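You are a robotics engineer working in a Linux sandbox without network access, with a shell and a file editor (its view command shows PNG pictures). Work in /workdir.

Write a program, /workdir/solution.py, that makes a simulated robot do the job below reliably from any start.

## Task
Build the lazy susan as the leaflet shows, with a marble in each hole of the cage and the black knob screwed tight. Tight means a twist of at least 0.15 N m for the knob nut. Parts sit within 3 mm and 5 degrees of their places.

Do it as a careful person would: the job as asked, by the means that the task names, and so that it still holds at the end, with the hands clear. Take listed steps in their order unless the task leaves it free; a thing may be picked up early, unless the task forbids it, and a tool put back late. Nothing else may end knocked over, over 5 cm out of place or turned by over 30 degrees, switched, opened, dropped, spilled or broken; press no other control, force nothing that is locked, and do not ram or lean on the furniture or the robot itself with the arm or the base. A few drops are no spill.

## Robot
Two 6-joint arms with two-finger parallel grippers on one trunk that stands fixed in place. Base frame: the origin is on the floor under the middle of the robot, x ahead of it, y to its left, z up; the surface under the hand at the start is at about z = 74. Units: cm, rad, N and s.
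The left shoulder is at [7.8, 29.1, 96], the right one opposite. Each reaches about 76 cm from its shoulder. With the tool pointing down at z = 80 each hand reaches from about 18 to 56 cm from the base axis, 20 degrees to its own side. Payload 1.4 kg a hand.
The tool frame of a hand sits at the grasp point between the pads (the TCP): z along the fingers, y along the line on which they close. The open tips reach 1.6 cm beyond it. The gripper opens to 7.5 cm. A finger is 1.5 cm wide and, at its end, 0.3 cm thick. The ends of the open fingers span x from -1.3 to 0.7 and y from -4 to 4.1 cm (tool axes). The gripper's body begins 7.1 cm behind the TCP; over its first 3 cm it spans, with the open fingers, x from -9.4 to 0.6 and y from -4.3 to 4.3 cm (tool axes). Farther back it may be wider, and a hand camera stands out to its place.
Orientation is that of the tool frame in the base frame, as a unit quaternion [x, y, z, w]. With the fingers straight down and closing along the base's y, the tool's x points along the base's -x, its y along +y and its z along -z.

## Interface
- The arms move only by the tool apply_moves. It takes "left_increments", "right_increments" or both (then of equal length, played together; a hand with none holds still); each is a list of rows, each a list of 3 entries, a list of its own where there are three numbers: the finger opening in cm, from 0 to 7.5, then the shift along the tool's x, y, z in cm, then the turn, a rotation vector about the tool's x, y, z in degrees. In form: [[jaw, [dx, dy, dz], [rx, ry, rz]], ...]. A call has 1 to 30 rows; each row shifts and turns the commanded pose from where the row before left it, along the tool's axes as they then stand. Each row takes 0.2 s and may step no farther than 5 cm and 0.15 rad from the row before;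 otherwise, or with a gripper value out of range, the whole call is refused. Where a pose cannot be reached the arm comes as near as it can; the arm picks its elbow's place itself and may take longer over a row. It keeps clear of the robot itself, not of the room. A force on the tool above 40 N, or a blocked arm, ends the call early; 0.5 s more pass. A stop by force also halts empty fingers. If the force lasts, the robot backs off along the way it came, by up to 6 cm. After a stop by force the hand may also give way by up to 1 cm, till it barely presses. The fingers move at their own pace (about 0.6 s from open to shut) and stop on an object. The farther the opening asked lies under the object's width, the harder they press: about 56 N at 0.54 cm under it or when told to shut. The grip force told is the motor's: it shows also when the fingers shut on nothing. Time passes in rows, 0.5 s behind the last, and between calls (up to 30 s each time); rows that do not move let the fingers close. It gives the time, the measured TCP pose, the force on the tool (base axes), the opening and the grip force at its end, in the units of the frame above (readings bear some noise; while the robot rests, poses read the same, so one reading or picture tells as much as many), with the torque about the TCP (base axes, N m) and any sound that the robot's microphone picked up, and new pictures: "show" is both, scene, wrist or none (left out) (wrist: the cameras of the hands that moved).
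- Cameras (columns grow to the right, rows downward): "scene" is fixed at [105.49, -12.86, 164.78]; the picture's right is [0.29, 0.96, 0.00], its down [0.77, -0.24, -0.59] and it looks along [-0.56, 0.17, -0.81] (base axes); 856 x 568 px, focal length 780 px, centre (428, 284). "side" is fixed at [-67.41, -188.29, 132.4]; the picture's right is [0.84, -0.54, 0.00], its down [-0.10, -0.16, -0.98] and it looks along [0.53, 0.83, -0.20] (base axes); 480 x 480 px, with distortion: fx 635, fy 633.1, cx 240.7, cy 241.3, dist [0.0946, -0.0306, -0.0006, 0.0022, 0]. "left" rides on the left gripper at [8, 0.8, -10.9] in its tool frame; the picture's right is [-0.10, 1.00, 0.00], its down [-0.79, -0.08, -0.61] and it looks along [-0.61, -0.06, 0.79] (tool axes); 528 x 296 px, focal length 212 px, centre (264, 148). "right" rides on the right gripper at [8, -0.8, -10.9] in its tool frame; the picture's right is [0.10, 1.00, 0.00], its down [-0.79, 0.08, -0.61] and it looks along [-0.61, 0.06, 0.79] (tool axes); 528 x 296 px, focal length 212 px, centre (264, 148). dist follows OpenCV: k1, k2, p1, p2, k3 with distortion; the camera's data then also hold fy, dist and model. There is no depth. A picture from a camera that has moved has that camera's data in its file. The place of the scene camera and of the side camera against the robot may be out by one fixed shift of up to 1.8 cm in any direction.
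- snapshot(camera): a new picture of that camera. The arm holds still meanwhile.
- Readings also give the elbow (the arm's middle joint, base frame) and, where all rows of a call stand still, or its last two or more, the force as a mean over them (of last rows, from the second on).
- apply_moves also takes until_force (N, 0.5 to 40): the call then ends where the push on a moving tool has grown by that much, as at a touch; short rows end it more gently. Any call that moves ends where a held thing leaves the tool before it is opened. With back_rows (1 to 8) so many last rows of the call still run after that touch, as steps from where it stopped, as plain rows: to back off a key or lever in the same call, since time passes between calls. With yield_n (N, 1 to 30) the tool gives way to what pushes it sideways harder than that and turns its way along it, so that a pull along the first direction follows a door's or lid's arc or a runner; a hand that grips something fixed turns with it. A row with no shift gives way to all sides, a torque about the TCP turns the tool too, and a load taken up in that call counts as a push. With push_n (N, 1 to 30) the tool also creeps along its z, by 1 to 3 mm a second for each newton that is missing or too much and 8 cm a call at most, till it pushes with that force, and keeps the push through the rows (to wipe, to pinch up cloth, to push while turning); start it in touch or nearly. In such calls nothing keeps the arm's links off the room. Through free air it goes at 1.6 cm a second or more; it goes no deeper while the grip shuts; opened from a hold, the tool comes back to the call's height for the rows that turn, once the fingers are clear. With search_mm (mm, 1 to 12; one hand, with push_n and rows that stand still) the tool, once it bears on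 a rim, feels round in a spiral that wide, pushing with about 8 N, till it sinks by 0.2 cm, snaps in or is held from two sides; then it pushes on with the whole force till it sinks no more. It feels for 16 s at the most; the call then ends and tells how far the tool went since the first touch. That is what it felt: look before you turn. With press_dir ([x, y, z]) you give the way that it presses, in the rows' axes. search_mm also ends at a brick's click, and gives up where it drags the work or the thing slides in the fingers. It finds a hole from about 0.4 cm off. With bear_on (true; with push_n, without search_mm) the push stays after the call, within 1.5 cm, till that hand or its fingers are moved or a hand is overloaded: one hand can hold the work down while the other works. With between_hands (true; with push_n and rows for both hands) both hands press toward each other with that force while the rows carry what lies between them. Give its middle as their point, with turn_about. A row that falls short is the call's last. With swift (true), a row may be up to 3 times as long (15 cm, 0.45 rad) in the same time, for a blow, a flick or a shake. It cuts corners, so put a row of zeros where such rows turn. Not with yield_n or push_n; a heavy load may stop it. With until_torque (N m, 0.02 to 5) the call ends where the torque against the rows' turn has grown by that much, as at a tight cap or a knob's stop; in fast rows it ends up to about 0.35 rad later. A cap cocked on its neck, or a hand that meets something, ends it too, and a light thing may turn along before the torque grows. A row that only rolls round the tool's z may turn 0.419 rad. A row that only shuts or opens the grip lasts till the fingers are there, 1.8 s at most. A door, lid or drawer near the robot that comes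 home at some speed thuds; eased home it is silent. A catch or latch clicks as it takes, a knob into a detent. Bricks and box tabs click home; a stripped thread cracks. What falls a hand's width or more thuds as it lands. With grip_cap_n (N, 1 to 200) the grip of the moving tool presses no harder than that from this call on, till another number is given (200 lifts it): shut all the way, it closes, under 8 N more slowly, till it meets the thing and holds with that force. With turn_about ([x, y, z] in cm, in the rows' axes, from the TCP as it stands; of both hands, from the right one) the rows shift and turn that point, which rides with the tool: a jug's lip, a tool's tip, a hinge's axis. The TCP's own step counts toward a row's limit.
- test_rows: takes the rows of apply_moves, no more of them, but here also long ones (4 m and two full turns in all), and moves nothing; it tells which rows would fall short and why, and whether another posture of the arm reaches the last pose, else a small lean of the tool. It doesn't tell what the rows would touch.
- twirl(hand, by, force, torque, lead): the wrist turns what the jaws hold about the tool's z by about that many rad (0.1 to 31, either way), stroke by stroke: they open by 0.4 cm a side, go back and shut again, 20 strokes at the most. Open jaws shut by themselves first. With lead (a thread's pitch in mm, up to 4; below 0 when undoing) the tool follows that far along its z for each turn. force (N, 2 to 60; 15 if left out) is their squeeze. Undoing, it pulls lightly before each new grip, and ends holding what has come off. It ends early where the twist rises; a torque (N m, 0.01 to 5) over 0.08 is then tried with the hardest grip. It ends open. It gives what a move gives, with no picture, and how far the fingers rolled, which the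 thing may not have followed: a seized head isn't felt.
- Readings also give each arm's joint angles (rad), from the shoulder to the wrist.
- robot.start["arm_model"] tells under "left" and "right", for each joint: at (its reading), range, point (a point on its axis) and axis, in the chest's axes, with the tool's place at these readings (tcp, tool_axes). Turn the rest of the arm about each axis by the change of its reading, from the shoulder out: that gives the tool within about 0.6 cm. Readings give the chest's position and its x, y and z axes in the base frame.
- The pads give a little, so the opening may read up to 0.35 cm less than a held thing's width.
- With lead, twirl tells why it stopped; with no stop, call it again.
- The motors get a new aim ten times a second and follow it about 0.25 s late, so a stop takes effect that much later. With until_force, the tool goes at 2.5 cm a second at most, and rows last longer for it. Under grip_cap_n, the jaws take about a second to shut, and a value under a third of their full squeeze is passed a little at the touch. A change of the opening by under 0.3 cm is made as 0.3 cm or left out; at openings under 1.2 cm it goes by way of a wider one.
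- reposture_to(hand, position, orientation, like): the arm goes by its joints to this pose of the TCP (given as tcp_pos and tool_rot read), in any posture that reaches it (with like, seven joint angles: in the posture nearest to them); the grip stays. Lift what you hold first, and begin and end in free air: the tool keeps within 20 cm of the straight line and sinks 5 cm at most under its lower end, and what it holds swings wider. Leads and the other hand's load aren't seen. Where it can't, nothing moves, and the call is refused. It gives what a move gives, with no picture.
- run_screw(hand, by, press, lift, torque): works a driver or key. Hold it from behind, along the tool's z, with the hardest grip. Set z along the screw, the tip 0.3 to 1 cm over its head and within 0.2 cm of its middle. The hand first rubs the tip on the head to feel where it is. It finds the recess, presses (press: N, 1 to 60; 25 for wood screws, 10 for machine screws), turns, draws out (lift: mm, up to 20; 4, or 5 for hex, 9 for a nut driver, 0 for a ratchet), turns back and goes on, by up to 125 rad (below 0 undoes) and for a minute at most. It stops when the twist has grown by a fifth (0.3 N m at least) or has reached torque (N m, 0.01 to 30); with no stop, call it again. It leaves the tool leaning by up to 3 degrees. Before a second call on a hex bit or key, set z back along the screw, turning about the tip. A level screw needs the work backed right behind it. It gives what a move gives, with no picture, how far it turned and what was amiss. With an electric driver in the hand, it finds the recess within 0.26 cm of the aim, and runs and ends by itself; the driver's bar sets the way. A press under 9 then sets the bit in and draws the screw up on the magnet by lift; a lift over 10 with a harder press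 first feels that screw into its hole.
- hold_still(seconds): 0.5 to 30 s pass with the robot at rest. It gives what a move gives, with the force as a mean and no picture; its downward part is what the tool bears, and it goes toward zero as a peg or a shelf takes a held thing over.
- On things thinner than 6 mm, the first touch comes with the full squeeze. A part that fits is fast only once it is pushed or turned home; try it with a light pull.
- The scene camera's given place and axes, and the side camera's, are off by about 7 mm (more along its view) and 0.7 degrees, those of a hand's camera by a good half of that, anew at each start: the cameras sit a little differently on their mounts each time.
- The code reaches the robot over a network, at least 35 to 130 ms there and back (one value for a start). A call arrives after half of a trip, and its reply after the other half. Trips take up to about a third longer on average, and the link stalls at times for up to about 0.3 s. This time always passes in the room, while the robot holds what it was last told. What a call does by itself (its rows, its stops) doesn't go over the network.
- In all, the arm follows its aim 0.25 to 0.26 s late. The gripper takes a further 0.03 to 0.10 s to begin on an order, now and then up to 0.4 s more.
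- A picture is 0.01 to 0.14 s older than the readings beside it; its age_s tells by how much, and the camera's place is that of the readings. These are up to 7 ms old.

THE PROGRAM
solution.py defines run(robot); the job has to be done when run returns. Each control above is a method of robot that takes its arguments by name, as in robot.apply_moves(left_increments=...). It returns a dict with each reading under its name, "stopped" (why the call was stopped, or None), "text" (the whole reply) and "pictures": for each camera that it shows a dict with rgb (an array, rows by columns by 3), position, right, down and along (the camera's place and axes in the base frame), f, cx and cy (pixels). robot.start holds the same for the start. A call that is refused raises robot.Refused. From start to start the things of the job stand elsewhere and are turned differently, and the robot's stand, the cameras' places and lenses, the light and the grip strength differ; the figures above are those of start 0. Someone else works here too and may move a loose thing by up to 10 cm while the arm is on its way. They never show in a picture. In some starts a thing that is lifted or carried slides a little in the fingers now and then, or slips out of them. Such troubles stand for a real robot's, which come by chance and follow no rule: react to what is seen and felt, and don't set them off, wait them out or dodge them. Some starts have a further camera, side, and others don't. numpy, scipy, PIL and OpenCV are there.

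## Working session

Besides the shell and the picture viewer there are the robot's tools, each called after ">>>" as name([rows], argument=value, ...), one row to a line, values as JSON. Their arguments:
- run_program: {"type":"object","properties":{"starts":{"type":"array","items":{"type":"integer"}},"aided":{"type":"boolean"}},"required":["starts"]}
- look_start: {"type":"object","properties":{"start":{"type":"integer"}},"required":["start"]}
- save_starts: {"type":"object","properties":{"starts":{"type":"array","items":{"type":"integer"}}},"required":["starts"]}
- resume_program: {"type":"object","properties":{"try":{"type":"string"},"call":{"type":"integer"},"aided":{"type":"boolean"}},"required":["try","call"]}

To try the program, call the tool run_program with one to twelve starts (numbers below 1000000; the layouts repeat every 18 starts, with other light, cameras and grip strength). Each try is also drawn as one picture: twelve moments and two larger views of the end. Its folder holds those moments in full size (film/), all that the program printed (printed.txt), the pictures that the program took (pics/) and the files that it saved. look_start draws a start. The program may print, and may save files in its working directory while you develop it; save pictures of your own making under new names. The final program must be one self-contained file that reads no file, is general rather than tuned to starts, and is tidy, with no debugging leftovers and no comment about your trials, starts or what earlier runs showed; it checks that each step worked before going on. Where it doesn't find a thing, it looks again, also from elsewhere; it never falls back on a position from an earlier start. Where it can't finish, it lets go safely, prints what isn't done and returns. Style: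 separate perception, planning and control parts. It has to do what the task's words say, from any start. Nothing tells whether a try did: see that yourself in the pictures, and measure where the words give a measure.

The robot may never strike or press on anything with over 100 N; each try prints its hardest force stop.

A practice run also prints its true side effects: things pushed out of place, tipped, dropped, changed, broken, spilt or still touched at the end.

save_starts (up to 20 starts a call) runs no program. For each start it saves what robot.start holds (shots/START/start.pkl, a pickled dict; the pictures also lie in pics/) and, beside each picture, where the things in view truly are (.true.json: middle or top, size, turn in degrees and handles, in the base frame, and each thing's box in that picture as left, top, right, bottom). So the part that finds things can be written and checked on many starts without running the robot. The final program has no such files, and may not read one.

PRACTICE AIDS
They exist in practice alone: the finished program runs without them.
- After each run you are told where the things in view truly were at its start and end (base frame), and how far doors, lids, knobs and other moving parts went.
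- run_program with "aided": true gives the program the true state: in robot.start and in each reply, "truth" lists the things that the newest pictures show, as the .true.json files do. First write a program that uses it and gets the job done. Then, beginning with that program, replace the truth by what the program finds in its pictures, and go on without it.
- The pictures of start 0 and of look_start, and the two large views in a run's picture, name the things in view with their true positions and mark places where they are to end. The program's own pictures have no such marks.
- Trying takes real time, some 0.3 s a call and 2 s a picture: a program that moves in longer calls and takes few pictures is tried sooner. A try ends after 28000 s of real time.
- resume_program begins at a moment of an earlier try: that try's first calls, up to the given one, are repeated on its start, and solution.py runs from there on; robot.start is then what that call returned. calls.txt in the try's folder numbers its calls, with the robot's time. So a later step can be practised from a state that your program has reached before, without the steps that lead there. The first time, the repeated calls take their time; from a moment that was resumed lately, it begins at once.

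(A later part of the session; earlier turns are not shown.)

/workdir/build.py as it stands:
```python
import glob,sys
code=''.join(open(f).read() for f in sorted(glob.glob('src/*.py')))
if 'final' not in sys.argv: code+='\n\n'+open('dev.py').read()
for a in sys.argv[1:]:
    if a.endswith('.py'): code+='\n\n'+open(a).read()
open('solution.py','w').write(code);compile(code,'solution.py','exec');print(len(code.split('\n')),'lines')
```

```bash
cd /workdir && wc -l src/*.py dev.py build.py && cat src/a_geometry.py src/b_parts.py
```

```text
  108 src/a_geometry.py
  180 src/b_parts.py
  140 src/c_arm.py
  285 src/d_perception.py
  159 src/e_planning.py
  149 src/f_control.py
  536 src/g_job.py
   71 dev.py
    6 build.py
 1634 total
"""Builds the lazy susan: base, bush, cage, six marbles, top, washer, knob nut.

Lengths are in cm and angles in rad. A pose is a 4 x 4 matrix in the base frame.
The sections are: geometry, part models, arm model, perception, planning, control, the job.
"""
from collections import namedtuple

import cv2
import numpy as np
from scipy.spatial.transform import Rotation

# ---------------------------------------------------------------- geometry

DEG = np.pi / 180
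ALONG_X, ALONG_Y, UP = np.eye(3)


def unit(v):
    return v / np.maximum(np.linalg.norm(v, axis=-1, keepdims=True), 1e-9)


def rotation(vector):
    return cv2.Rodrigues(np.asarray(vector, float))[0]


def rotation_vector(matrix):
    return Rotation.from_matrix(matrix).as_rotvec()


def make_pose(place=(0, 0, 0), axes=None):
    pose = np.eye(4)
    pose[:3, 3] = place
    if axes is not None:
        pose[:3, :3] = axes
    return pose


def upright(place, yaw=0.0):
    return make_pose(place, rotation(yaw * UP))


def inverse(pose):
    return make_pose(-pose[:3, :3].T @ pose[:3, 3], pose[:3, :3].T)


def apply(pose, points):
    return np.asarray(points, float) @ pose[:3, :3].T + pose[:3, 3]


def moved(pose, shift, turn=(0, 0, 0)):
    """The pose shifted, and turned about its own origin, along the base's axes."""
    return make_pose(pose[:3, 3] + shift, rotation(turn) @ pose[:3, :3])


def raised(pose, height):
    return moved(pose, height * UP)


def difference(a, b):
    """The shift and turn that take pose b to pose a."""
    return np.r_[a[:3, 3] - b[:3, 3], rotation_vector(a[:3, :3] @ b[:3, :3].T)]


def lever(offset):
    """Maps a small shift and turn about a point to the same motion about a point `offset` away."""
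    matrix = np.eye(6)
    matrix[:3, 3:] = np.cross(np.eye(3), offset).T
    return matrix


def spread(across, up, lean, spin):
    """Covariance of a pose from its standard deviations."""
    return np.diag(np.square([across, across, up, lean, lean, spin]))


def turned_covariance(covariance, axes):
    both = np.kron(np.eye(2), axes)
    return both @ covariance @ both.T


def lean_of(pose):
    """The angle between a pose's z axis and the vertical."""
    return np.arccos(np.clip(pose[2, 2], -1, 1))


def levelled(pose):
    """The pose turned the shortest way so that its z axis is vertical."""
    return moved(pose, 0, unit(np.cross(pose[:3, 2], UP)) * lean_of(pose))


def tool_axes(yaw, tilt, roll=0.0):
    """Fingers that point down and `tilt` forward along the heading `yaw`; with no roll they close level."""
    return rotation(yaw * UP) @ rotation([0, -tilt, 0]) @ rotation(roll * UP) @ np.diag([-1.0, 1.0, -1.0])


def heading(vector):
    return np.arctan2(vector[1], vector[0])


def yaw_of(tool):
    return np.arctan2(-tool[0, 1], tool[1, 1])


def apart(a, b):
    """Level distance between two points."""
    return np.hypot(a[0] - b[0], a[1] - b[1])


# ---------------------------------------------------------------- part models

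TABLE_Z = 74.0

# How the colour changes across an edge, outward from the part's axis (weights of log R, G, B).
ANY = (0.0, 0.0, 0.0)
BRIGHTER, DARKER = (0.4, 0.4, 0.2), (-0.4, -0.4, -0.2)
BLUER, REDDER = (-0.8, 0.0, 0.8), (0.8, 0.0, -0.8)
WHITER, WOODIER = (-0.5, 0.1, 0.8), (0.5, -0.1, -0.8)
WARMER = (0.9, 0.2, -0.3)

Solid = namedtuple("Solid", "inner outer low high")
# A ring's `near` tone holds on the half toward the eye; None stands for an edge too faint to use.
Ring = namedtuple("Ring", "radius z near far at", defaults=[(0, 0)])
Wall = namedtuple("Wall", "radius low high tone")
Ball = namedtuple("Ball", "radius z tone at", defaults=[(0, 0)])
# The colour on a circle about the axis, as ranges of what View.colours measures.
Paint = namedtuple("Paint", "radius z blueness yellowness brightness", defaults=[(-9, 9)] * 3)
Outline = namedtuple("Outline", "points tangents outward tones groups")


def subset(outline, keep):
    return Outline(*(field[keep] for field in outline))


def hidden(points, eye, solids):
    """Which points the solids, all about the z axis, hide from the eye."""
    covered, ray = np.zeros(len(points), bool), eye - points
    climb = np.where(abs(ray[:, 2]) < 1e-6, 1e-6, ray[:, 2])
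    nearest = -(points * ray)[:, :2].sum(1) / np.maximum((ray[:, :2] ** 2).sum(1), 1e-9)
    for solid in solids:
        ends = np.array([solid.low + 0.03 - points[:, 2], solid.high - 0.03 - points[:, 2]]) / climb
        enter, leave = np.maximum(ends.min(0), 0), np.minimum(ends.max(0), 1)
        along = np.array([enter, leave, np.clip(nearest, enter, np.maximum(enter, leave))])
        radii = np.linalg.norm(points[:, :2] + along[..., None] * ray[:, :2], axis=-1)
        covered |= (leave > enter) & (radii[2] < solid.outer - 0.03) & (radii.max(0) > solid.inner + 0.03)
    return covered


def circle(first, second, radius, spacing):
    """Unit vectors outward from and along a circle, about `spacing` apart."""
    count = int(np.clip(2 * np.pi * radius / spacing, 10, 120))
    angles = (np.arange(count)[:, None] + 0.5) * 2 * np.pi / count
    return np.cos(angles) * first + np.sin(angles) * second, np.cos(angles) * second - np.sin(angles) * first


def trace(feature, eye, spacing):
    """Points, tangents, outward directions and tones of one feature as seen from the eye."""
    if isinstance(feature, Wall):
        toward, distance = unit(eye * [1, 1, 0]), max(np.hypot(*eye[:2]), 1.01 * feature.radius)
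        ahead = feature.radius / distance
        length = (feature.high - feature.low) * distance / np.linalg.norm(eye)
        count = int(np.clip(length / spacing, 2, 30))
        sides = np.repeat([[-1.0], [1.0]], count, 0)
        outward = ahead * toward + sides * np.sqrt(1 - ahead ** 2) * np.cross(UP, toward)
        heights = np.tile(np.linspace(feature.low, feature.high, count + 2)[1:-1], 2)
        points = feature.radius * outward + heights[:, None] * UP
        return points, np.tile(UP, (2 * count, 1)), outward, np.tile(feature.tone, (2 * count, 1))
    centre = np.r_[feature.at, feature.z]
    toward = unit(eye - centre)
    side = unit(np.cross(UP, toward + 1e-6))
    if isinstance(feature, Ball):
        outward, tangents = circle(side, np.cross(toward, side), feature.radius, spacing)
        ahead = feature.radius / np.linalg.norm(eye - centre)
        points = centre + feature.radius * (ahead * toward + np.sqrt(1 - ahead ** 2) * outward)
        return points, tangents, outward, np.tile(feature.tone, (len(points), 1))
    outward, tangents = circle(side, np.cross(UP, side), feature.radius, spacing)
    points = centre + feature.radius * outward
    near = (outward * (eye - points)).sum(1) > 0
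    keep = np.where(near, feature.near is not None, feature.far is not None)
    tones = np.where(near[:, None], feature.near or ANY, feature.far or ANY)
    return points[keep], tangents[keep], outward[keep], tones[keep]


class Shape:
    """A body of revolution about its z axis, with the origin under its foot."""

    def __init__(self, name, solids, features, paint=None, silhouette=False):
        self.name, self.solids, self.features = name, solids, features
        self.paint, self.silhouette = paint, silhouette
        self.radius = max(solid.outer for solid in solids)
        self.height = max(solid.high for solid in solids)

    def outline(self, eye, spacing):
        """The edges that can be seen from the eye, in the shape's own frame."""
        traces = [trace(feature, eye, spacing) for feature in self.features]
        groups = np.repeat(np.arange(len(traces)), [len(t[0]) for t in traces])
        outline = Outline(*(np.concatenate(field) for field in zip(*traces)), groups)
        covered = hidden(outline.points, eye, self.solids)
        if self.silhouette:
            covered |= hidden(outline.points, 2 * outline.points - eye, self.solids)
        return subset(outline, ~covered)

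    def centred(self):
        """The shape with only those features that don't depend on its turn about the axis."""
        features = [feature for feature in self.features if not any(getattr(feature, "at", ()))]
        return Shape(self.name, self.solids, features, self.paint, self.silhouette)


def lifted(items, rise):
    """Solids or features, set higher by `rise`."""
    return [item._replace(**{key: getattr(item, key) + rise for key in ("z", "low", "high") if key in item._fields})
            for item in items]


HOLES = [(6.2 * np.cos(k * np.pi / 3), 6.2 * np.sin(k * np.pi / 3)) for k in range(6)]
BOLT_TIP = 9.6

BASE = Shape("base", [Solid(0, 9.5, 0, 2.0), Solid(0, 0.4, 2.0, BOLT_TIP)],
             [Ring(5.0, 2.0, WHITER, WHITER), Ring(7.4, 2.0, WOODIER, WOODIER), Ring(9.5, 2.0, None, ANY),
              Ring(9.5, 0, BRIGHTER, None)], Paint(6.2, 2.0, (-0.9, 0.6)))
BUSH = Shape("bush", [Solid(0.45, 1.0, 0, 5.5)],
             [Ring(0.45, 5.5, BRIGHTER, BRIGHTER), Ring(1.0, 5.5, WOODIER, WOODIER), Wall(1.0, 0, 5.5, ANY),
              Ring(1.0, 0, ANY, None)], Paint(0.72, 5.5, (-1.3, 0.6), brightness=(-1.5, 9)))
CAGE = Shape("cage", [Solid(1.04, 8.1, 0, 0.71), Solid(1.04, 1.9, 0.71, 2.0)],
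             [Ring(8.11, 0.71, DARKER, WOODIER), Ring(1.04, 2.0, BRIGHTER, BRIGHTER)]
             + [Ring(1.17, 0.71, BRIGHTER, BRIGHTER, hole) for hole in HOLES], Paint(4.2, 0.71, (-0.7, 0.6)))
MARBLE = Shape("marble", [Solid(0, 0.7, 0.4, 1.8), Solid(0, 1.0, 0.8, 1.4)], [Ball(1.1, 1.1, REDDER)],
               Paint(0.55, 1.1, (0.3, 9)))
TOP = Shape("top", [Solid(1.05, 11.1, 0, 1.2), Solid(10.7, 11.1, 1.2, 2.3), Solid(1.05, 2.19, 1.2, 2.97)],
            [Ring(11.15, 2.1, DARKER, None), Ring(11.36, 2.07, None, ANY), Ring(10.74, 2.3, None, BRIGHTER),
             Ring(10.43, 1.22, None, DARKER), Ring(2.2, 2.97, DARKER, None), Ring(2.2, 1.3, BRIGHTER, None),
             Ring(1.05, 3.2, BRIGHTER, BRIGHTER)], Paint(6.2, 1.2, (-2.8, -0.7)))
WASHER = Shape("washer", [Solid(0.45, 1.6, 0, 0.9)],
               [Ring(1.6, 0.9, None, ANY), Ring(1.6, 0, BLUER, None), Ring(0.45, 0.9, BRIGHTER, BRIGHTER)],
               Paint(1.05, 0.9, yellowness=(0.7, 9)))
KNOB = Shape("knob", [Solid(0, 1.15, 0, 2.0), Solid(0, 1.75, 2.0, 3.69), Solid(0, 1.41, 3.69, 4.1)],
             [Ring(1.41, 4.1, None, WARMER), Ring(1.75, 3.69, None, WARMER), Wall(1.75, 2.0, 3.69, WARMER),
              Ring(1.75, 2.0, WARMER, None), Wall(1.15, 0, 2.0, WARMER), Ring(1.15, 0, WARMER, None)],
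             Paint(1.0, 3.0, (-1.0, 0.6), brightness=(-9, 0.4)), silhouette=True)

# How high each part's foot lies over the table when it sits in its place.
SEATS = {BUSH: 2.0, CAGE: 2.08, MARBLE: 2.0, TOP: 4.2, WASHER: 7.45, KNOB: 8.35}


def assembly(parts, filled=()):
    """The base with these parts on it and marbles in these holes, with the edges that then show."""
    solids = BASE.solids + [solid for part in parts for solid in lifted(part.solids, SEATS[part])]
    if TOP in parts:
        features = lifted(TOP.features[:-1], SEATS[TOP])
        features += lifted(WASHER.features[:2], SEATS[WASHER]) if WASHER in parts else []
    elif CAGE in parts:
        empty = [feature for feature in CAGE.features[2:] if feature.at not in filled]
        marbles = [MARBLE.features[0]._replace(at=hole) for hole in filled]
        features = BASE.features[2:] + lifted(CAGE.features[:1] + empty, SEATS[CAGE]) + lifted(marbles, SEATS[MARBLE])
    else:
        features = BASE.features
    return Shape("assembly", solids, features)


# A finger's corners in the tool frame, with y counted outward from its pad.
FINGER = np.array([[-4.61, 0, -4.43], [-1.18, 0, 0.7], [-0.27, 0, 1.52], [0.46, 0, 1.58], [0.65, 0.24, 1.44],
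                   [0.66, 0.5, -0.04], [0.69, 0.72, -1.35], [0.71, 1.83, -4.03], [0.7, 3.6, -6.0],
                   [-4.6, 3.6, -7.0], [-4.6, 0, -7.0], [0.7, 0, -7.0]])


class Fingers:
    """The outline of a hand's own two fingers in its camera, in the tool frame."""

    # Two corners, the direction away from the finger, and how many points lie between.
    EDGES = [(0, 1, (-1, 0, 0.6), 14), (1, 2, (-1, 0, 0.8), 3), (3, 4, (0, 0, 1), 3), (4, 5, (0, 1, 0), 8),
             (5, 6, (0, 1, 0), 8), (6, 7, (0, 1, 0), 10)]
    radius, height, silhouette = 0, 0, False

    def __init__(self, opening):
        self.corners = [(FINGER + [0, opening / 2, 0]) * [1, side, 1] for side in (-1, 1)]

    def outline(self, eye, spacing):
        rows = [(corners[a] + (k + 0.5) / count * (corners[b] - corners[a]), unit(corners[b] - corners[a]),
                 np.multiply(away, [1, side, 1]), BRIGHTER, 0)
                for side, corners in zip((-1, 1), self.corners)
                for a, b, away, count in self.EDGES for k in range(count)]
        return Outline(*(np.array(field) for field in zip(*rows)))

    def hulls(self):
        """Sets of corners whose convex hulls cover the fingers, and one for the rack behind them."""
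        fingers = [corners[piece] for corners in self.corners for piece in (np.r_[0:8], np.r_[0, 7:12])]
        return fingers, np.array([[x, y, -6.5] for x in (-9.4, 0.6) for y in (-4.8, 4.8)])
```

```bash
cd /workdir && cat src/c_arm.py src/d_perception.py
```

```text
# ---------------------------------------------------------------- arm model

JOINTS = [0, 1, 3, 4, 5, 6]
# A level thing on the table as a hand's camera saw it. Sightings with one `landmark` share its place.
Sighting = namedtuple("Sighting", "joints reading in_camera covariance landmark")


class ArmModel:
    """One arm's kinematics as its motors tell them, and the learnt errors of those readings."""

    # Joint offsets, give under the arm's weight, camera shift and turn, the foot's shift and turn.
    ERROR_SIGMA = np.r_[np.array([0.5, 1, 1, 3, 3, 3]) * DEG, np.array([0.15, 0.2, 0.5, 1]) * DEG,
                        [0.1] * 3, [0.3 * DEG] * 3, 0.2, 0.2, 0.4, 0.4 * DEG, 0.7 * DEG, 0.2 * DEG]
    LINK_MASSES = np.array([1.4, 1.0, 0.5, 0.9])

    def __init__(self, start, side, mount):
        model = start["arm_model"][side]
        chest = make_pose(start["chest position"], np.array(start["chest axes"]).T)
        self.home = np.array(model["at"])[JOINTS]
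        self.limits = np.array(model["range"])[JOINTS]
        self.points = apply(chest, np.array(model["point"])[JOINTS])
        self.axes = unit(np.array(model["axis"])[JOINTS] @ chest[:3, :3].T)
        axes = Rotation.from_matrix(np.array(model["tool_axes"]).T).as_matrix()
        self.tool = chest @ make_pose(model["tcp"], axes)
        self.foot = self.points[0]
        self.errors = np.zeros(len(self.ERROR_SIGMA))
        self.covariance = np.diag(self.ERROR_SIGMA ** 2)
        self.mount = mount
        self.sightings = []
        self.origin = np.zeros(3)

    def chain(self, joints):
        """The tool's pose, and each joint's axis and a point on it."""
        turn, shift, axes, points = np.eye(3), np.zeros(3), [], []
        for axis, point, angle in zip(self.axes, self.points, joints - self.home):
            axes.append(turn @ axis)
            points.append(turn @ point + shift)
            turn = turn @ rotation(axis * angle)
            shift = points[-1] - turn @ point
        return make_pose(shift, turn) @ self.tool, np.array(axes), np.array(points)

    @staticmethod
    def jacobian(place, axes, points):
        return np.r_[np.cross(axes, place - points).T, axes.T]

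    def solve(self, pose, guess=None):
        """Joint angles for a pose as read, or None where it is out of reach."""
        if guess is None:
            guess = self.home.copy()
            guess[1:] = 0.4, 1.5, 1.0, 1.57, 0
            swing = heading(pose[:3, 3] - self.foot) - heading(self.points[3] - self.foot)
            guess[0] += swing * self.axes[0, 2]
        joints, weight = guess.copy(), np.array([1, 1, 1, 20, 20, 20])
        for _ in range(30):
            tool, axes, points = self.chain(joints)
            miss = weight * difference(pose, tool)
            if np.linalg.norm(miss) < 2e-3:
                return joints
            slope = weight[:, None] * self.jacobian(tool[:3, 3], axes, points)
            step = np.linalg.solve(slope.T @ slope + 0.05 * np.eye(6), slope.T @ miss)
            joints = np.clip(joints + step / max(1, 2 * abs(step).max()), *self.limits.T)
        return None

    def weight_moments(self, joints):
        """Roughly the moments (N m) that the arm's weight puts on its joints."""
        tool, axes, points = self.chain(joints)
        centres = [points[1:3].mean(0), points[2:4].mean(0), points[4], points[5] + 4 * tool[:3, 2]]
        moments = np.zeros(6)
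        for joint, first in zip((1, 2, 3, 4), (0, 1, 2, 3)):
            arm = self.LINK_MASSES[first:] @ (centres[first:] - points[joint])
            moments[joint] = axes[joint] @ np.cross(arm, -0.098 * UP)
        return moments

    def correct(self, joints, tool):
        """The camera's true pose for a tool pose as read, and its derivatives by the errors."""
        e, moments = self.errors, self.weight_moments(joints)
        bent, axes, points = self.chain(joints + e[:6] + np.r_[0, e[6:10], 0] * moments)
        foot = moved(make_pose(self.foot), e[16:19] + self.origin, e[19:22]) @ make_pose(-self.foot)
        flange = foot @ bent @ inverse(self.chain(joints)[0]) @ tool
        camera = flange @ moved(self.mount, e[10:13], e[13:16])
        by_joint = self.jacobian(camera[:3, 3], axes, points)
        slope = np.c_[by_joint, (by_joint * moments)[:, 1:5], np.kron(np.eye(2), flange[:3, :3]),
                      lever(camera[:3, 3] - self.foot)]
        return camera, slope

    def true_tool(self, joints, tool):
        return self.correct(joints, tool)[0] @ inverse(self.mount)

    def as_read(self, pose, guess=None):
        """The reading and the joint angles at which the fingers truly have this pose."""
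        tool, joints = pose, guess
        if joints is None:
            joints = self.solve(moved(pose, 6 * unit(self.foot - pose[:3, 3])))
        for _ in range(3):
            if joints is None:
                break
            read = self.chain(joints)[0]
            tool = read @ inverse(self.true_tool(joints, read)) @ pose
            joints = self.solve(tool, joints)
        return tool, joints

    def reaches(self, pose, margin=2.0):
        """Whether the arm gets to this pose with a margin to stretch farther and to turn every joint."""
        joints = self.as_read(moved(pose, margin * self.outward(pose[:3, 3])))[1]
        return joints is not None and (abs(joints[:, None] - self.limits) > 0.05).all()

    def outward(self, point):
        return unit((point - self.foot) * [1, 1, 0])

    def bearing(self, point):
        return heading(point - self.foot)

    def learn(self, sighting):
        """Fits the errors so that all sightings so far show their landmarks level, on the table and in one place."""
        self.sightings.append(sighting)
        landmarks = sorted({s.landmark for s in self.sightings})
        count = len(self.errors)
        known = np.diag(np.r_[self.ERROR_SIGMA ** -2, np.full(2 * len(landmarks), 1e-8)])
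        for _ in range(3):
            equations = [self.equations(s, np.equal(landmarks, s.landmark)) for s in self.sightings]
            slopes, misses = (np.array(field) for field in zip(*equations))
            pull, trust = -known[:, :count] @ self.errors, np.ones(len(misses))
            for _ in range(4):
                normal = known + np.einsum("k,kia,kib->ab", trust, slopes, slopes)
                step = np.linalg.solve(normal, pull + np.einsum("k,kia,ki->a", trust, slopes, misses))
                trust = 1 / (1 + ((misses - slopes @ step) ** 2).sum(1) / 15)
            self.errors = self.errors + step[:count]
        self.covariance = np.linalg.inv(normal)[:count, :count]

    def equations(self, sighting, landmark):
        """A sighting's five whitened equations in the errors and the landmarks' places."""
        camera, slope = self.correct(sighting.joints, sighting.reading)
        seen = camera @ sighting.in_camera
        outward = lever(seen[:3, 3] - camera[:3, 3])
        noise = (sighting.covariance + outward @ spread(0.08, 0.08, 0.15 * DEG, 0.15 * DEG) @ outward.T)[:5, :5]
        whiten = np.linalg.inv(np.linalg.cholesky(noise))
        miss = np.r_[TABLE_Z * UP - seen[:3, 3], np.cross(seen[:3, 2], UP)[:2]]
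        return whiten @ np.c_[(outward @ slope)[:5], -np.kron(landmark, np.eye(5, 2))], whiten @ miss


# ---------------------------------------------------------------- perception

GAMMA = 2.2
# Where something is believed to be; `support` is the share of its edges in view that a picture bore out.
Thing = namedtuple("Thing", "shape pose covariance support", defaults=[0.0])


class View:
    """A hand camera's picture, its pose with the covariance `doubt`, and the fingers that hide part of it."""

    def __init__(self, picture, camera, doubt, tool=None, opening=0.0):
        self.light = cv2.GaussianBlur((picture["rgb"].astype("f4") / 255) ** GAMMA, (0, 0), 0.6)
        self.camera, self.eye, self.doubt, self.tool, self.opening = camera, camera[:3, 3], doubt, tool, opening
        self.focal, self.centre = picture["f"], np.array([picture["cx"], picture["cy"]]) - 0.5
        self.size = np.array(self.light.shape[1::-1])
        self.gradients = {}
        self.fingers, self.rack = np.zeros((2, *self.light.shape[:2]), np.uint8)
        if tool is not None:
            fingers, rack = Fingers(opening).hulls()
            for mask, corners in [(self.fingers, piece) for piece in fingers] + [(self.rack, rack)]:
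                hull = cv2.convexHull(np.int32(np.round(self.project(apply(tool, corners)))))
                cv2.fillPoly(mask, [hull], 1)
                cv2.polylines(mask, [hull], True, 1, 7)
        self.brightness = np.median(self.light.mean(2)[(self.fingers | self.rack) == 0])

    def project(self, points):
        local = (points - self.eye) @ self.camera[:3, :3]
        return self.focal * local[..., :2] / np.maximum(local[..., 2:], 0.5) + self.centre

    def pixel_size(self, point):
        return max((point - self.eye) @ self.camera[:3, 2], 5.0) / self.focal

    def doubt_at(self, point):
        """The covariance that the camera's own uncertain pose lends to a thing at this point."""
        outward = lever(point - self.eye)
        return outward @ self.doubt @ outward.T

    def cells(self, pixels):
        column, row = np.moveaxis(np.clip(np.round(pixels), 0, self.size - 1).astype(int), -1, 0)
        return row, column

    def shows(self, points, dark=False):
        """Which points lie in the picture and clear of the hand; a dark thing is lost against the fingers."""
        pixels = self.project(points)
        cells = self.cells(pixels)
        free = self.fingers[cells] == 0
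        if self.tool is not None and not dark:
            free |= abs((points - self.tool[:3, 3]) @ self.tool[:3, 1]) < self.opening / 2 - 0.25
        return free & (self.rack[cells] == 0) & ((pixels >= 3) & (pixels < self.size - 3)).all(-1)

    def hides(self, points, things, margin):
        """Which points lie behind any of these things."""
        covered = np.zeros(len(points), bool)
        for thing in things:
            back = inverse(thing.pose)
            grown = [Solid(0, s.outer + margin, s.low - margin / 2, s.high + margin / 2) for s in thing.shape.solids]
            covered |= hidden(apply(back, points), apply(back, self.eye), grown)
        return covered

    def edges(self, shape, pose, spacing, blockers):
        """A shape's outline in the base frame, with its pixels and their normals."""
        size = self.pixel_size(pose[:3, 3])
        local = shape.outline(apply(inverse(pose), self.eye), spacing * size)
        turn = pose[:3, :3].T
        outline = Outline(apply(pose, local.points), local.tangents @ turn, local.outward @ turn, *local[3:])
        outline = subset(outline, ~self.hides(outline.points, blockers, 2 * size))
        pixels = self.project(outline.points)
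        normals = unit(self.project(outline.points + 0.01 * outline.tangents) - pixels)[:, ::-1] * [1, -1]
        away = self.project(outline.points + 0.01 * outline.outward) - pixels
        return outline, pixels, normals * np.where((away * normals).sum(1) < 0, -1, 1)[:, None]

    def gradient(self, blur):
        """Steps of log colour along the columns and the rows."""
        if blur not in self.gradients:
            smooth = cv2.GaussianBlur(np.log(self.light + 0.01), (0, 0), blur) * (blur + 0.7)
            self.gradients[blur] = np.stack([cv2.Sobel(smooth, -1, 1, 0), cv2.Sobel(smooth, -1, 0, 1)], 2) / 4
        return self.gradients[blur]

    def find_edges(self, pixels, normals, tones, reach):
        """For each pixel, the offset along its normal of the likeliest edge, and that edge's contrast."""
        offsets = np.arange(-reach - 1, reach + 1.01, 0.5)
        line = pixels[:, None] + offsets[:, None] * normals[:, None]
        beside = normals[:, None, ::-1] * [1, -1]
        profile = sum(cv2.remap(self.light, (line + k * beside).astype("f4"), None, cv2.INTER_CUBIC,
                                borderMode=cv2.BORDER_REPLICATE) for k in (-1, 0, 1)) / 3
        steps = (profile[:, 2:] - profile[:, :-2]) / (abs(profile.mean(1, keepdims=True)) + 0.01)
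        response = np.where(tones.any(1)[:, None], (steps * tones[:, None]).sum(-1),
                            0.55 * np.linalg.norm(steps, axis=-1))
        before, middle, after = response[:, :-2], response[:, 1:-1], response[:, 2:]
        offsets = offsets[2:-2]
        liking = np.sqrt(np.maximum(middle, 0)) * np.exp(-0.5 * (offsets / reach) ** 2)
        liking *= (middle >= before) & (middle > after)
        best = np.arange(len(pixels)), liking.argmax(1)
        bend = np.minimum(before[best] - 2 * middle[best] + after[best], -1e-6)
        between = np.clip(0.25 * (before[best] - after[best]) / bend, -0.5, 0.5)
        return offsets[best[1]] + between, np.where(liking[best] > 0, middle[best], 0)

    def colours(self, points):
        """The logs of blueness, yellowness and brightness (against the whole picture's) at these points."""
        red, green, blue = np.moveaxis(self.light[self.cells(self.project(points))] + 0.004, -1, 0)
        return np.log([blue / red, green ** 2 / (red * blue), (red + green + blue) / (3 * self.brightness)])

    def clutter(self, points):
        """How strong an edge shows at each point (0 to 1); unseen points count as doubtful."""
        steps = self.gradient(1.0)[self.cells(self.project(points))]
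        strength = np.sqrt((steps ** 2).sum((-1, -2)) / 3)
        return np.where(self.shows(points, dark=True), np.clip((strength - 0.12) / 0.2, 0, 1), 0.1)


def painted(view, shape, pose, shifts=np.zeros((1, 3))):
    """Whether the picture has the shape's colour at each of these shifts of a pose."""
    paint = shape.paint
    points = apply(pose, paint.radius * circle(ALONG_X, ALONG_Y, 1, 0.5)[0] + paint.z * UP) + shifts[:, None]
    shown = view.shows(points)
    right = np.all([(low < value) & (value < high)
                    for value, (low, high) in zip(view.colours(points), paint[2:])], 0)
    return (right & shown).sum(1) > 0.6 * shown.sum(1)


def match(view, shape, pose, shifts, blur, blockers=()):
    """How well the picture shows the shape at each of these small shifts of a pose (-1 to 1)."""
    outline, _, normals = view.edges(shape, pose, 2 * blur + 1, blockers)
    if len(normals) < 6:
        return np.zeros(len(shifts))
    signed, members = outline.tones.any(1), np.bincount(outline.groups)
    tones = np.where(signed[:, None], outline.tones, BRIGHTER)
    scores = []
    for chunk in np.array_split(shifts, len(shifts) // 2000 + 1):
        points = outline.points + chunk[:, None]
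        steps = np.einsum("knac,nc->kna", view.gradient(blur)[view.cells(view.project(points))], tones)
        across, along = (steps * normals).sum(-1), (steps * normals[:, ::-1] * [1, -1]).sum(-1)
        strength = np.where(signed, across, abs(across)) - abs(along)
        weights = view.shows(points, shape.silhouette) / np.sqrt(members[outline.groups])
        whole = np.maximum(weights.sum(1), 0.55 * np.sqrt(members).sum())
        scores.append((weights * strength / (abs(strength) + 0.12)).sum(1) / whole)
    return np.concatenate(scores)


def grid(*spans):
    """All sums of steps along the given (direction, reach, step) spans."""
    shifts = np.zeros((1, 3))
    for direction, reach, step in spans:
        count = np.round(reach / step)
        line = np.arange(-count, count + 1)[:, None] * step * np.asarray(direction)
        shifts = (shifts[:, None] + line).reshape(-1, 3)
    return shifts


def refine(view, shape, pose, prior, covariance, blockers=(), reaches=(3, 2, 1.5, 1.5)):
    """Pulls a pose onto the picture's edges, weighed against a prior pose with this covariance."""
    known = np.linalg.inv(covariance)
    for reach in reaches:
        outline, pixels, normals = view.edges(shape, pose, 2.5, blockers)
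        shown = view.shows(outline.points, shape.silhouette)
        outline, pixels, normals = subset(outline, shown), pixels[shown], normals[shown]
        if len(pixels) < 8:
            return Thing(shape, prior, covariance)
        misses, contrasts = view.find_edges(pixels, normals, outline.tones, reach)
        local = (outline.points - view.eye) @ view.camera[:3, :3]
        by_point = np.c_[normals, -(normals * local[:, :2]).sum(1) / local[:, 2]] @ view.camera[:3, :3].T
        by_point *= view.focal / local[:, 2:]
        # Each feature's edge may also lie a little inward or outward as a whole.
        members = np.eye(outline.groups.max() + 1)[outline.groups]
        slope = np.c_[by_point, np.cross(outline.points - pose[:3, 3], by_point), members]
        held = np.eye(slope.shape[1]) / 0.2 ** 2
        held[:6, :6] = known
        pull = np.r_[known @ difference(prior, pose), np.zeros(members.shape[1])]
        trust, left = contrasts ** 2 / (contrasts ** 2 + 0.08 ** 2) / 0.4 ** 2, misses
        for width in (reach, 0.5 * reach, 0.3 * reach):
            weighted = slope.T * trust / (1 + (left / width) ** 2)
            normal = weighted @ slope + held
            step = np.linalg.solve(normal, weighted @ misses + pull)
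            left = misses - slope @ step
        pose = moved(pose, step[:3], step[3:6])
    shares = 1 / np.sqrt(members.sum(0))[outline.groups]
    support = np.average((abs(left) < 0.8) * np.minimum(contrasts / 0.08, 1), weights=shares)
    return Thing(shape, pose, np.linalg.inv(normal)[:6, :6], support)


def locate(view, shape, prior, covariance, blockers=()):
    """Looks for a shape wherever the prior's covariance lets it be, and fits it there."""
    middle = apply(prior, [0, 0, shape.height / 2])
    size, sight = view.pixel_size(middle), unit(middle - view.eye)
    variances, directions = np.linalg.eigh(covariance[:3, :3])
    spans, blur = [], 1.0 if shape.radius < 15 * size or variances[2] < (4 * size) ** 2 else 2.0
    for sigma, direction in zip(np.sqrt(variances), directions.T):
        in_picture = np.linalg.norm(np.cross(direction, sight)) + shape.radius / (size * view.focal)
        spans.append((direction, 3 * sigma, max(1.5 * blur * size / min(in_picture, 1.0), sigma / 6)))
    shifts = grid(*spans)
    distances = np.einsum("ka,ab,kb->k", shifts, np.linalg.inv(covariance[:3, :3]), shifts)
    shifts, distances = shifts[distances < 10], distances[distances < 10]
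    scores = match(view, shape, prior, shifts, blur, blockers) - 0.005 * distances
    start = moved(prior, shifts[scores.argmax()])
    return refine(view, shape, start, prior, covariance, blockers, (2 + 1.5 * blur, 3, 2, 1.5, 1.5))


def recognise(view, thing, blockers=()):
    """The thing where the picture shows it, near where it was believed to be; None if it isn't there."""
    shape, pose = thing.shape, thing.pose
    covariance = thing.covariance + view.doubt_at(pose[:3, 3])
    round_shape = shape.centred()
    if len(round_shape.features) < len(shape.features) and covariance[5, 5] > (3 * DEG) ** 2:
        rough = locate(view, round_shape, pose, covariance, blockers).pose
        spins = [upright(0, angle) for angle in np.arange(-30, 30, 2) * DEG]
        spin = max(spins, key=lambda s: match(view, shape, rough @ s, np.zeros((1, 3)), 1.0, blockers)[0])
        fit = refine(view, shape, rough @ spin, pose @ spin, covariance, blockers)
    else:
        fit = locate(view, shape, pose, covariance, blockers)
    return fit if fit.support > 0.55 and (not shape.paint or painted(view, shape, fit.pose)[0]) else None


def scan(view, shape, place, reach, rise=0.5, blockers=()):
    """Upright things of this shape within `reach` of a place and about `rise` of its height, likeliest first."""
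    cell, round_shape, hits = 6.0, shape.centred(), []
    for centre in place + grid((ALONG_X, reach, cell), (ALONG_Y, reach, cell)):
        pixel, size = view.project(centre), view.pixel_size(centre)
        drop = view.eye[2] - centre[2]
        if (pixel < -20).any() or (pixel > view.size + 20).any() or apart(centre, view.eye) > 2.2 * drop:
            continue
        blur = 1.0 if shape.radius < 15 * size else 2.0
        step, depth = 1.5 * blur * size, rise + np.sqrt(view.doubt_at(centre)[2, 2])
        sight = (view.eye - centre) / drop
        shifts = grid((ALONG_X, cell / 2, step), (ALONG_Y, cell / 2, step), (sight, depth, step * drop / shape.radius))
        if shape.paint:
            shifts = shifts[painted(view, shape, upright(centre), shifts)]
        if len(shifts):
            scores = match(view, round_shape, upright(centre), shifts, blur, blockers)
            hits += [(scores[k], centre + shifts[k]) for k in np.flatnonzero(scores > 0.2)]
    tried, found = [], []
    for _, spot in sorted(hits, key=lambda hit: -hit[0]):
        if len(tried) < 12 and all(apart(spot, other) > 1.6 * shape.radius for other in tried):
            tried.append(spot)
            guess = Thing(shape, upright(spot), spread(0.3, rise, 0.5 * DEG, 30 * DEG))
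            found.append(recognise(view, guess, blockers))
    return sorted(filter(None, found), key=lambda thing: -thing.support)


def find_again(view, thing, reach=12.0, blockers=(), wanted=lambda thing: True):
    """The thing where it was believed to be, or else the nearest like it within reach; None if there is none."""
    found = recognise(view, thing, blockers)
    if found and wanted(found):
        return found
    others = filter(wanted, scan(view, thing.shape, thing.pose[:3, 3], reach, blockers=blockers))
    return min(others, key=lambda other: apart(other.pose[:3, 3], thing.pose[:3, 3]) - 50 * other.support, default=None)


def at_rest(thing, across=0.2):
    """What to expect of a thing that was just seen, given that it stands level."""
    up = np.sqrt(thing.covariance[2, 2] + 0.1 ** 2)
    return thing._replace(pose=levelled(thing.pose), covariance=spread(across, up, 0.3 * DEG, 5 * DEG))


def measure_mount(picture, opening, mount):
    """The camera's pose in the frame of the fingers, from where it shows them; None if they aren't clear."""
    outward = lever(-mount[:3, 3])
    covariance = outward @ spread(0.3, 0.3, 0.3 * DEG, 0.3 * DEG) @ outward.T
    fit = locate(View(picture, mount, None), Fingers(opening), np.eye(4), covariance)
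    return inverse(fit.pose) @ mount if fit.support > 0.6 else None


def measure_load(view, load):
    """Where a held part lies now, in the tool frame; None if it doesn't show between the fingers."""
    outward = lever(load.pose[:3, 3] - [0, 0, 0.8])
    pivot = 0.1 if load.shape is MARBLE else 2.5
    for slack in (1, 3):
        in_grip = np.diag(np.square([0.25 * slack, 0.05, 0.25 * slack, 0.7 * DEG, pivot * slack * DEG, 0.7 * DEG]))
        covariance = turned_covariance(outward @ in_grip @ outward.T, view.tool[:3, :3])
        fit = locate(view, load.shape, view.tool @ load.pose, covariance)
        if fit.support > (0.65 if slack == 1 else 0.45):
            return fit._replace(pose=inverse(view.tool) @ fit.pose)
    return None


def filled_holes(view, stack, before):
    """The cage's holes that hold a marble; one that the picture doesn't show stays as it was before."""
    filled = []
    for hole in HOLES:
        seat = stack.pose @ make_pose([*hole, SEATS[MARBLE]])
        middle = apply(seat, [[0, 0, MARBLE.height / 2]])
        shown = view.shows(middle, dark=True)[0] and not view.hides(middle + 0.5 * UP, [stack], 0.3)[0]
        if painted(view, MARBLE, seat)[0] if shown else hole in before:
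            filled.append(hole)
    return filled
```

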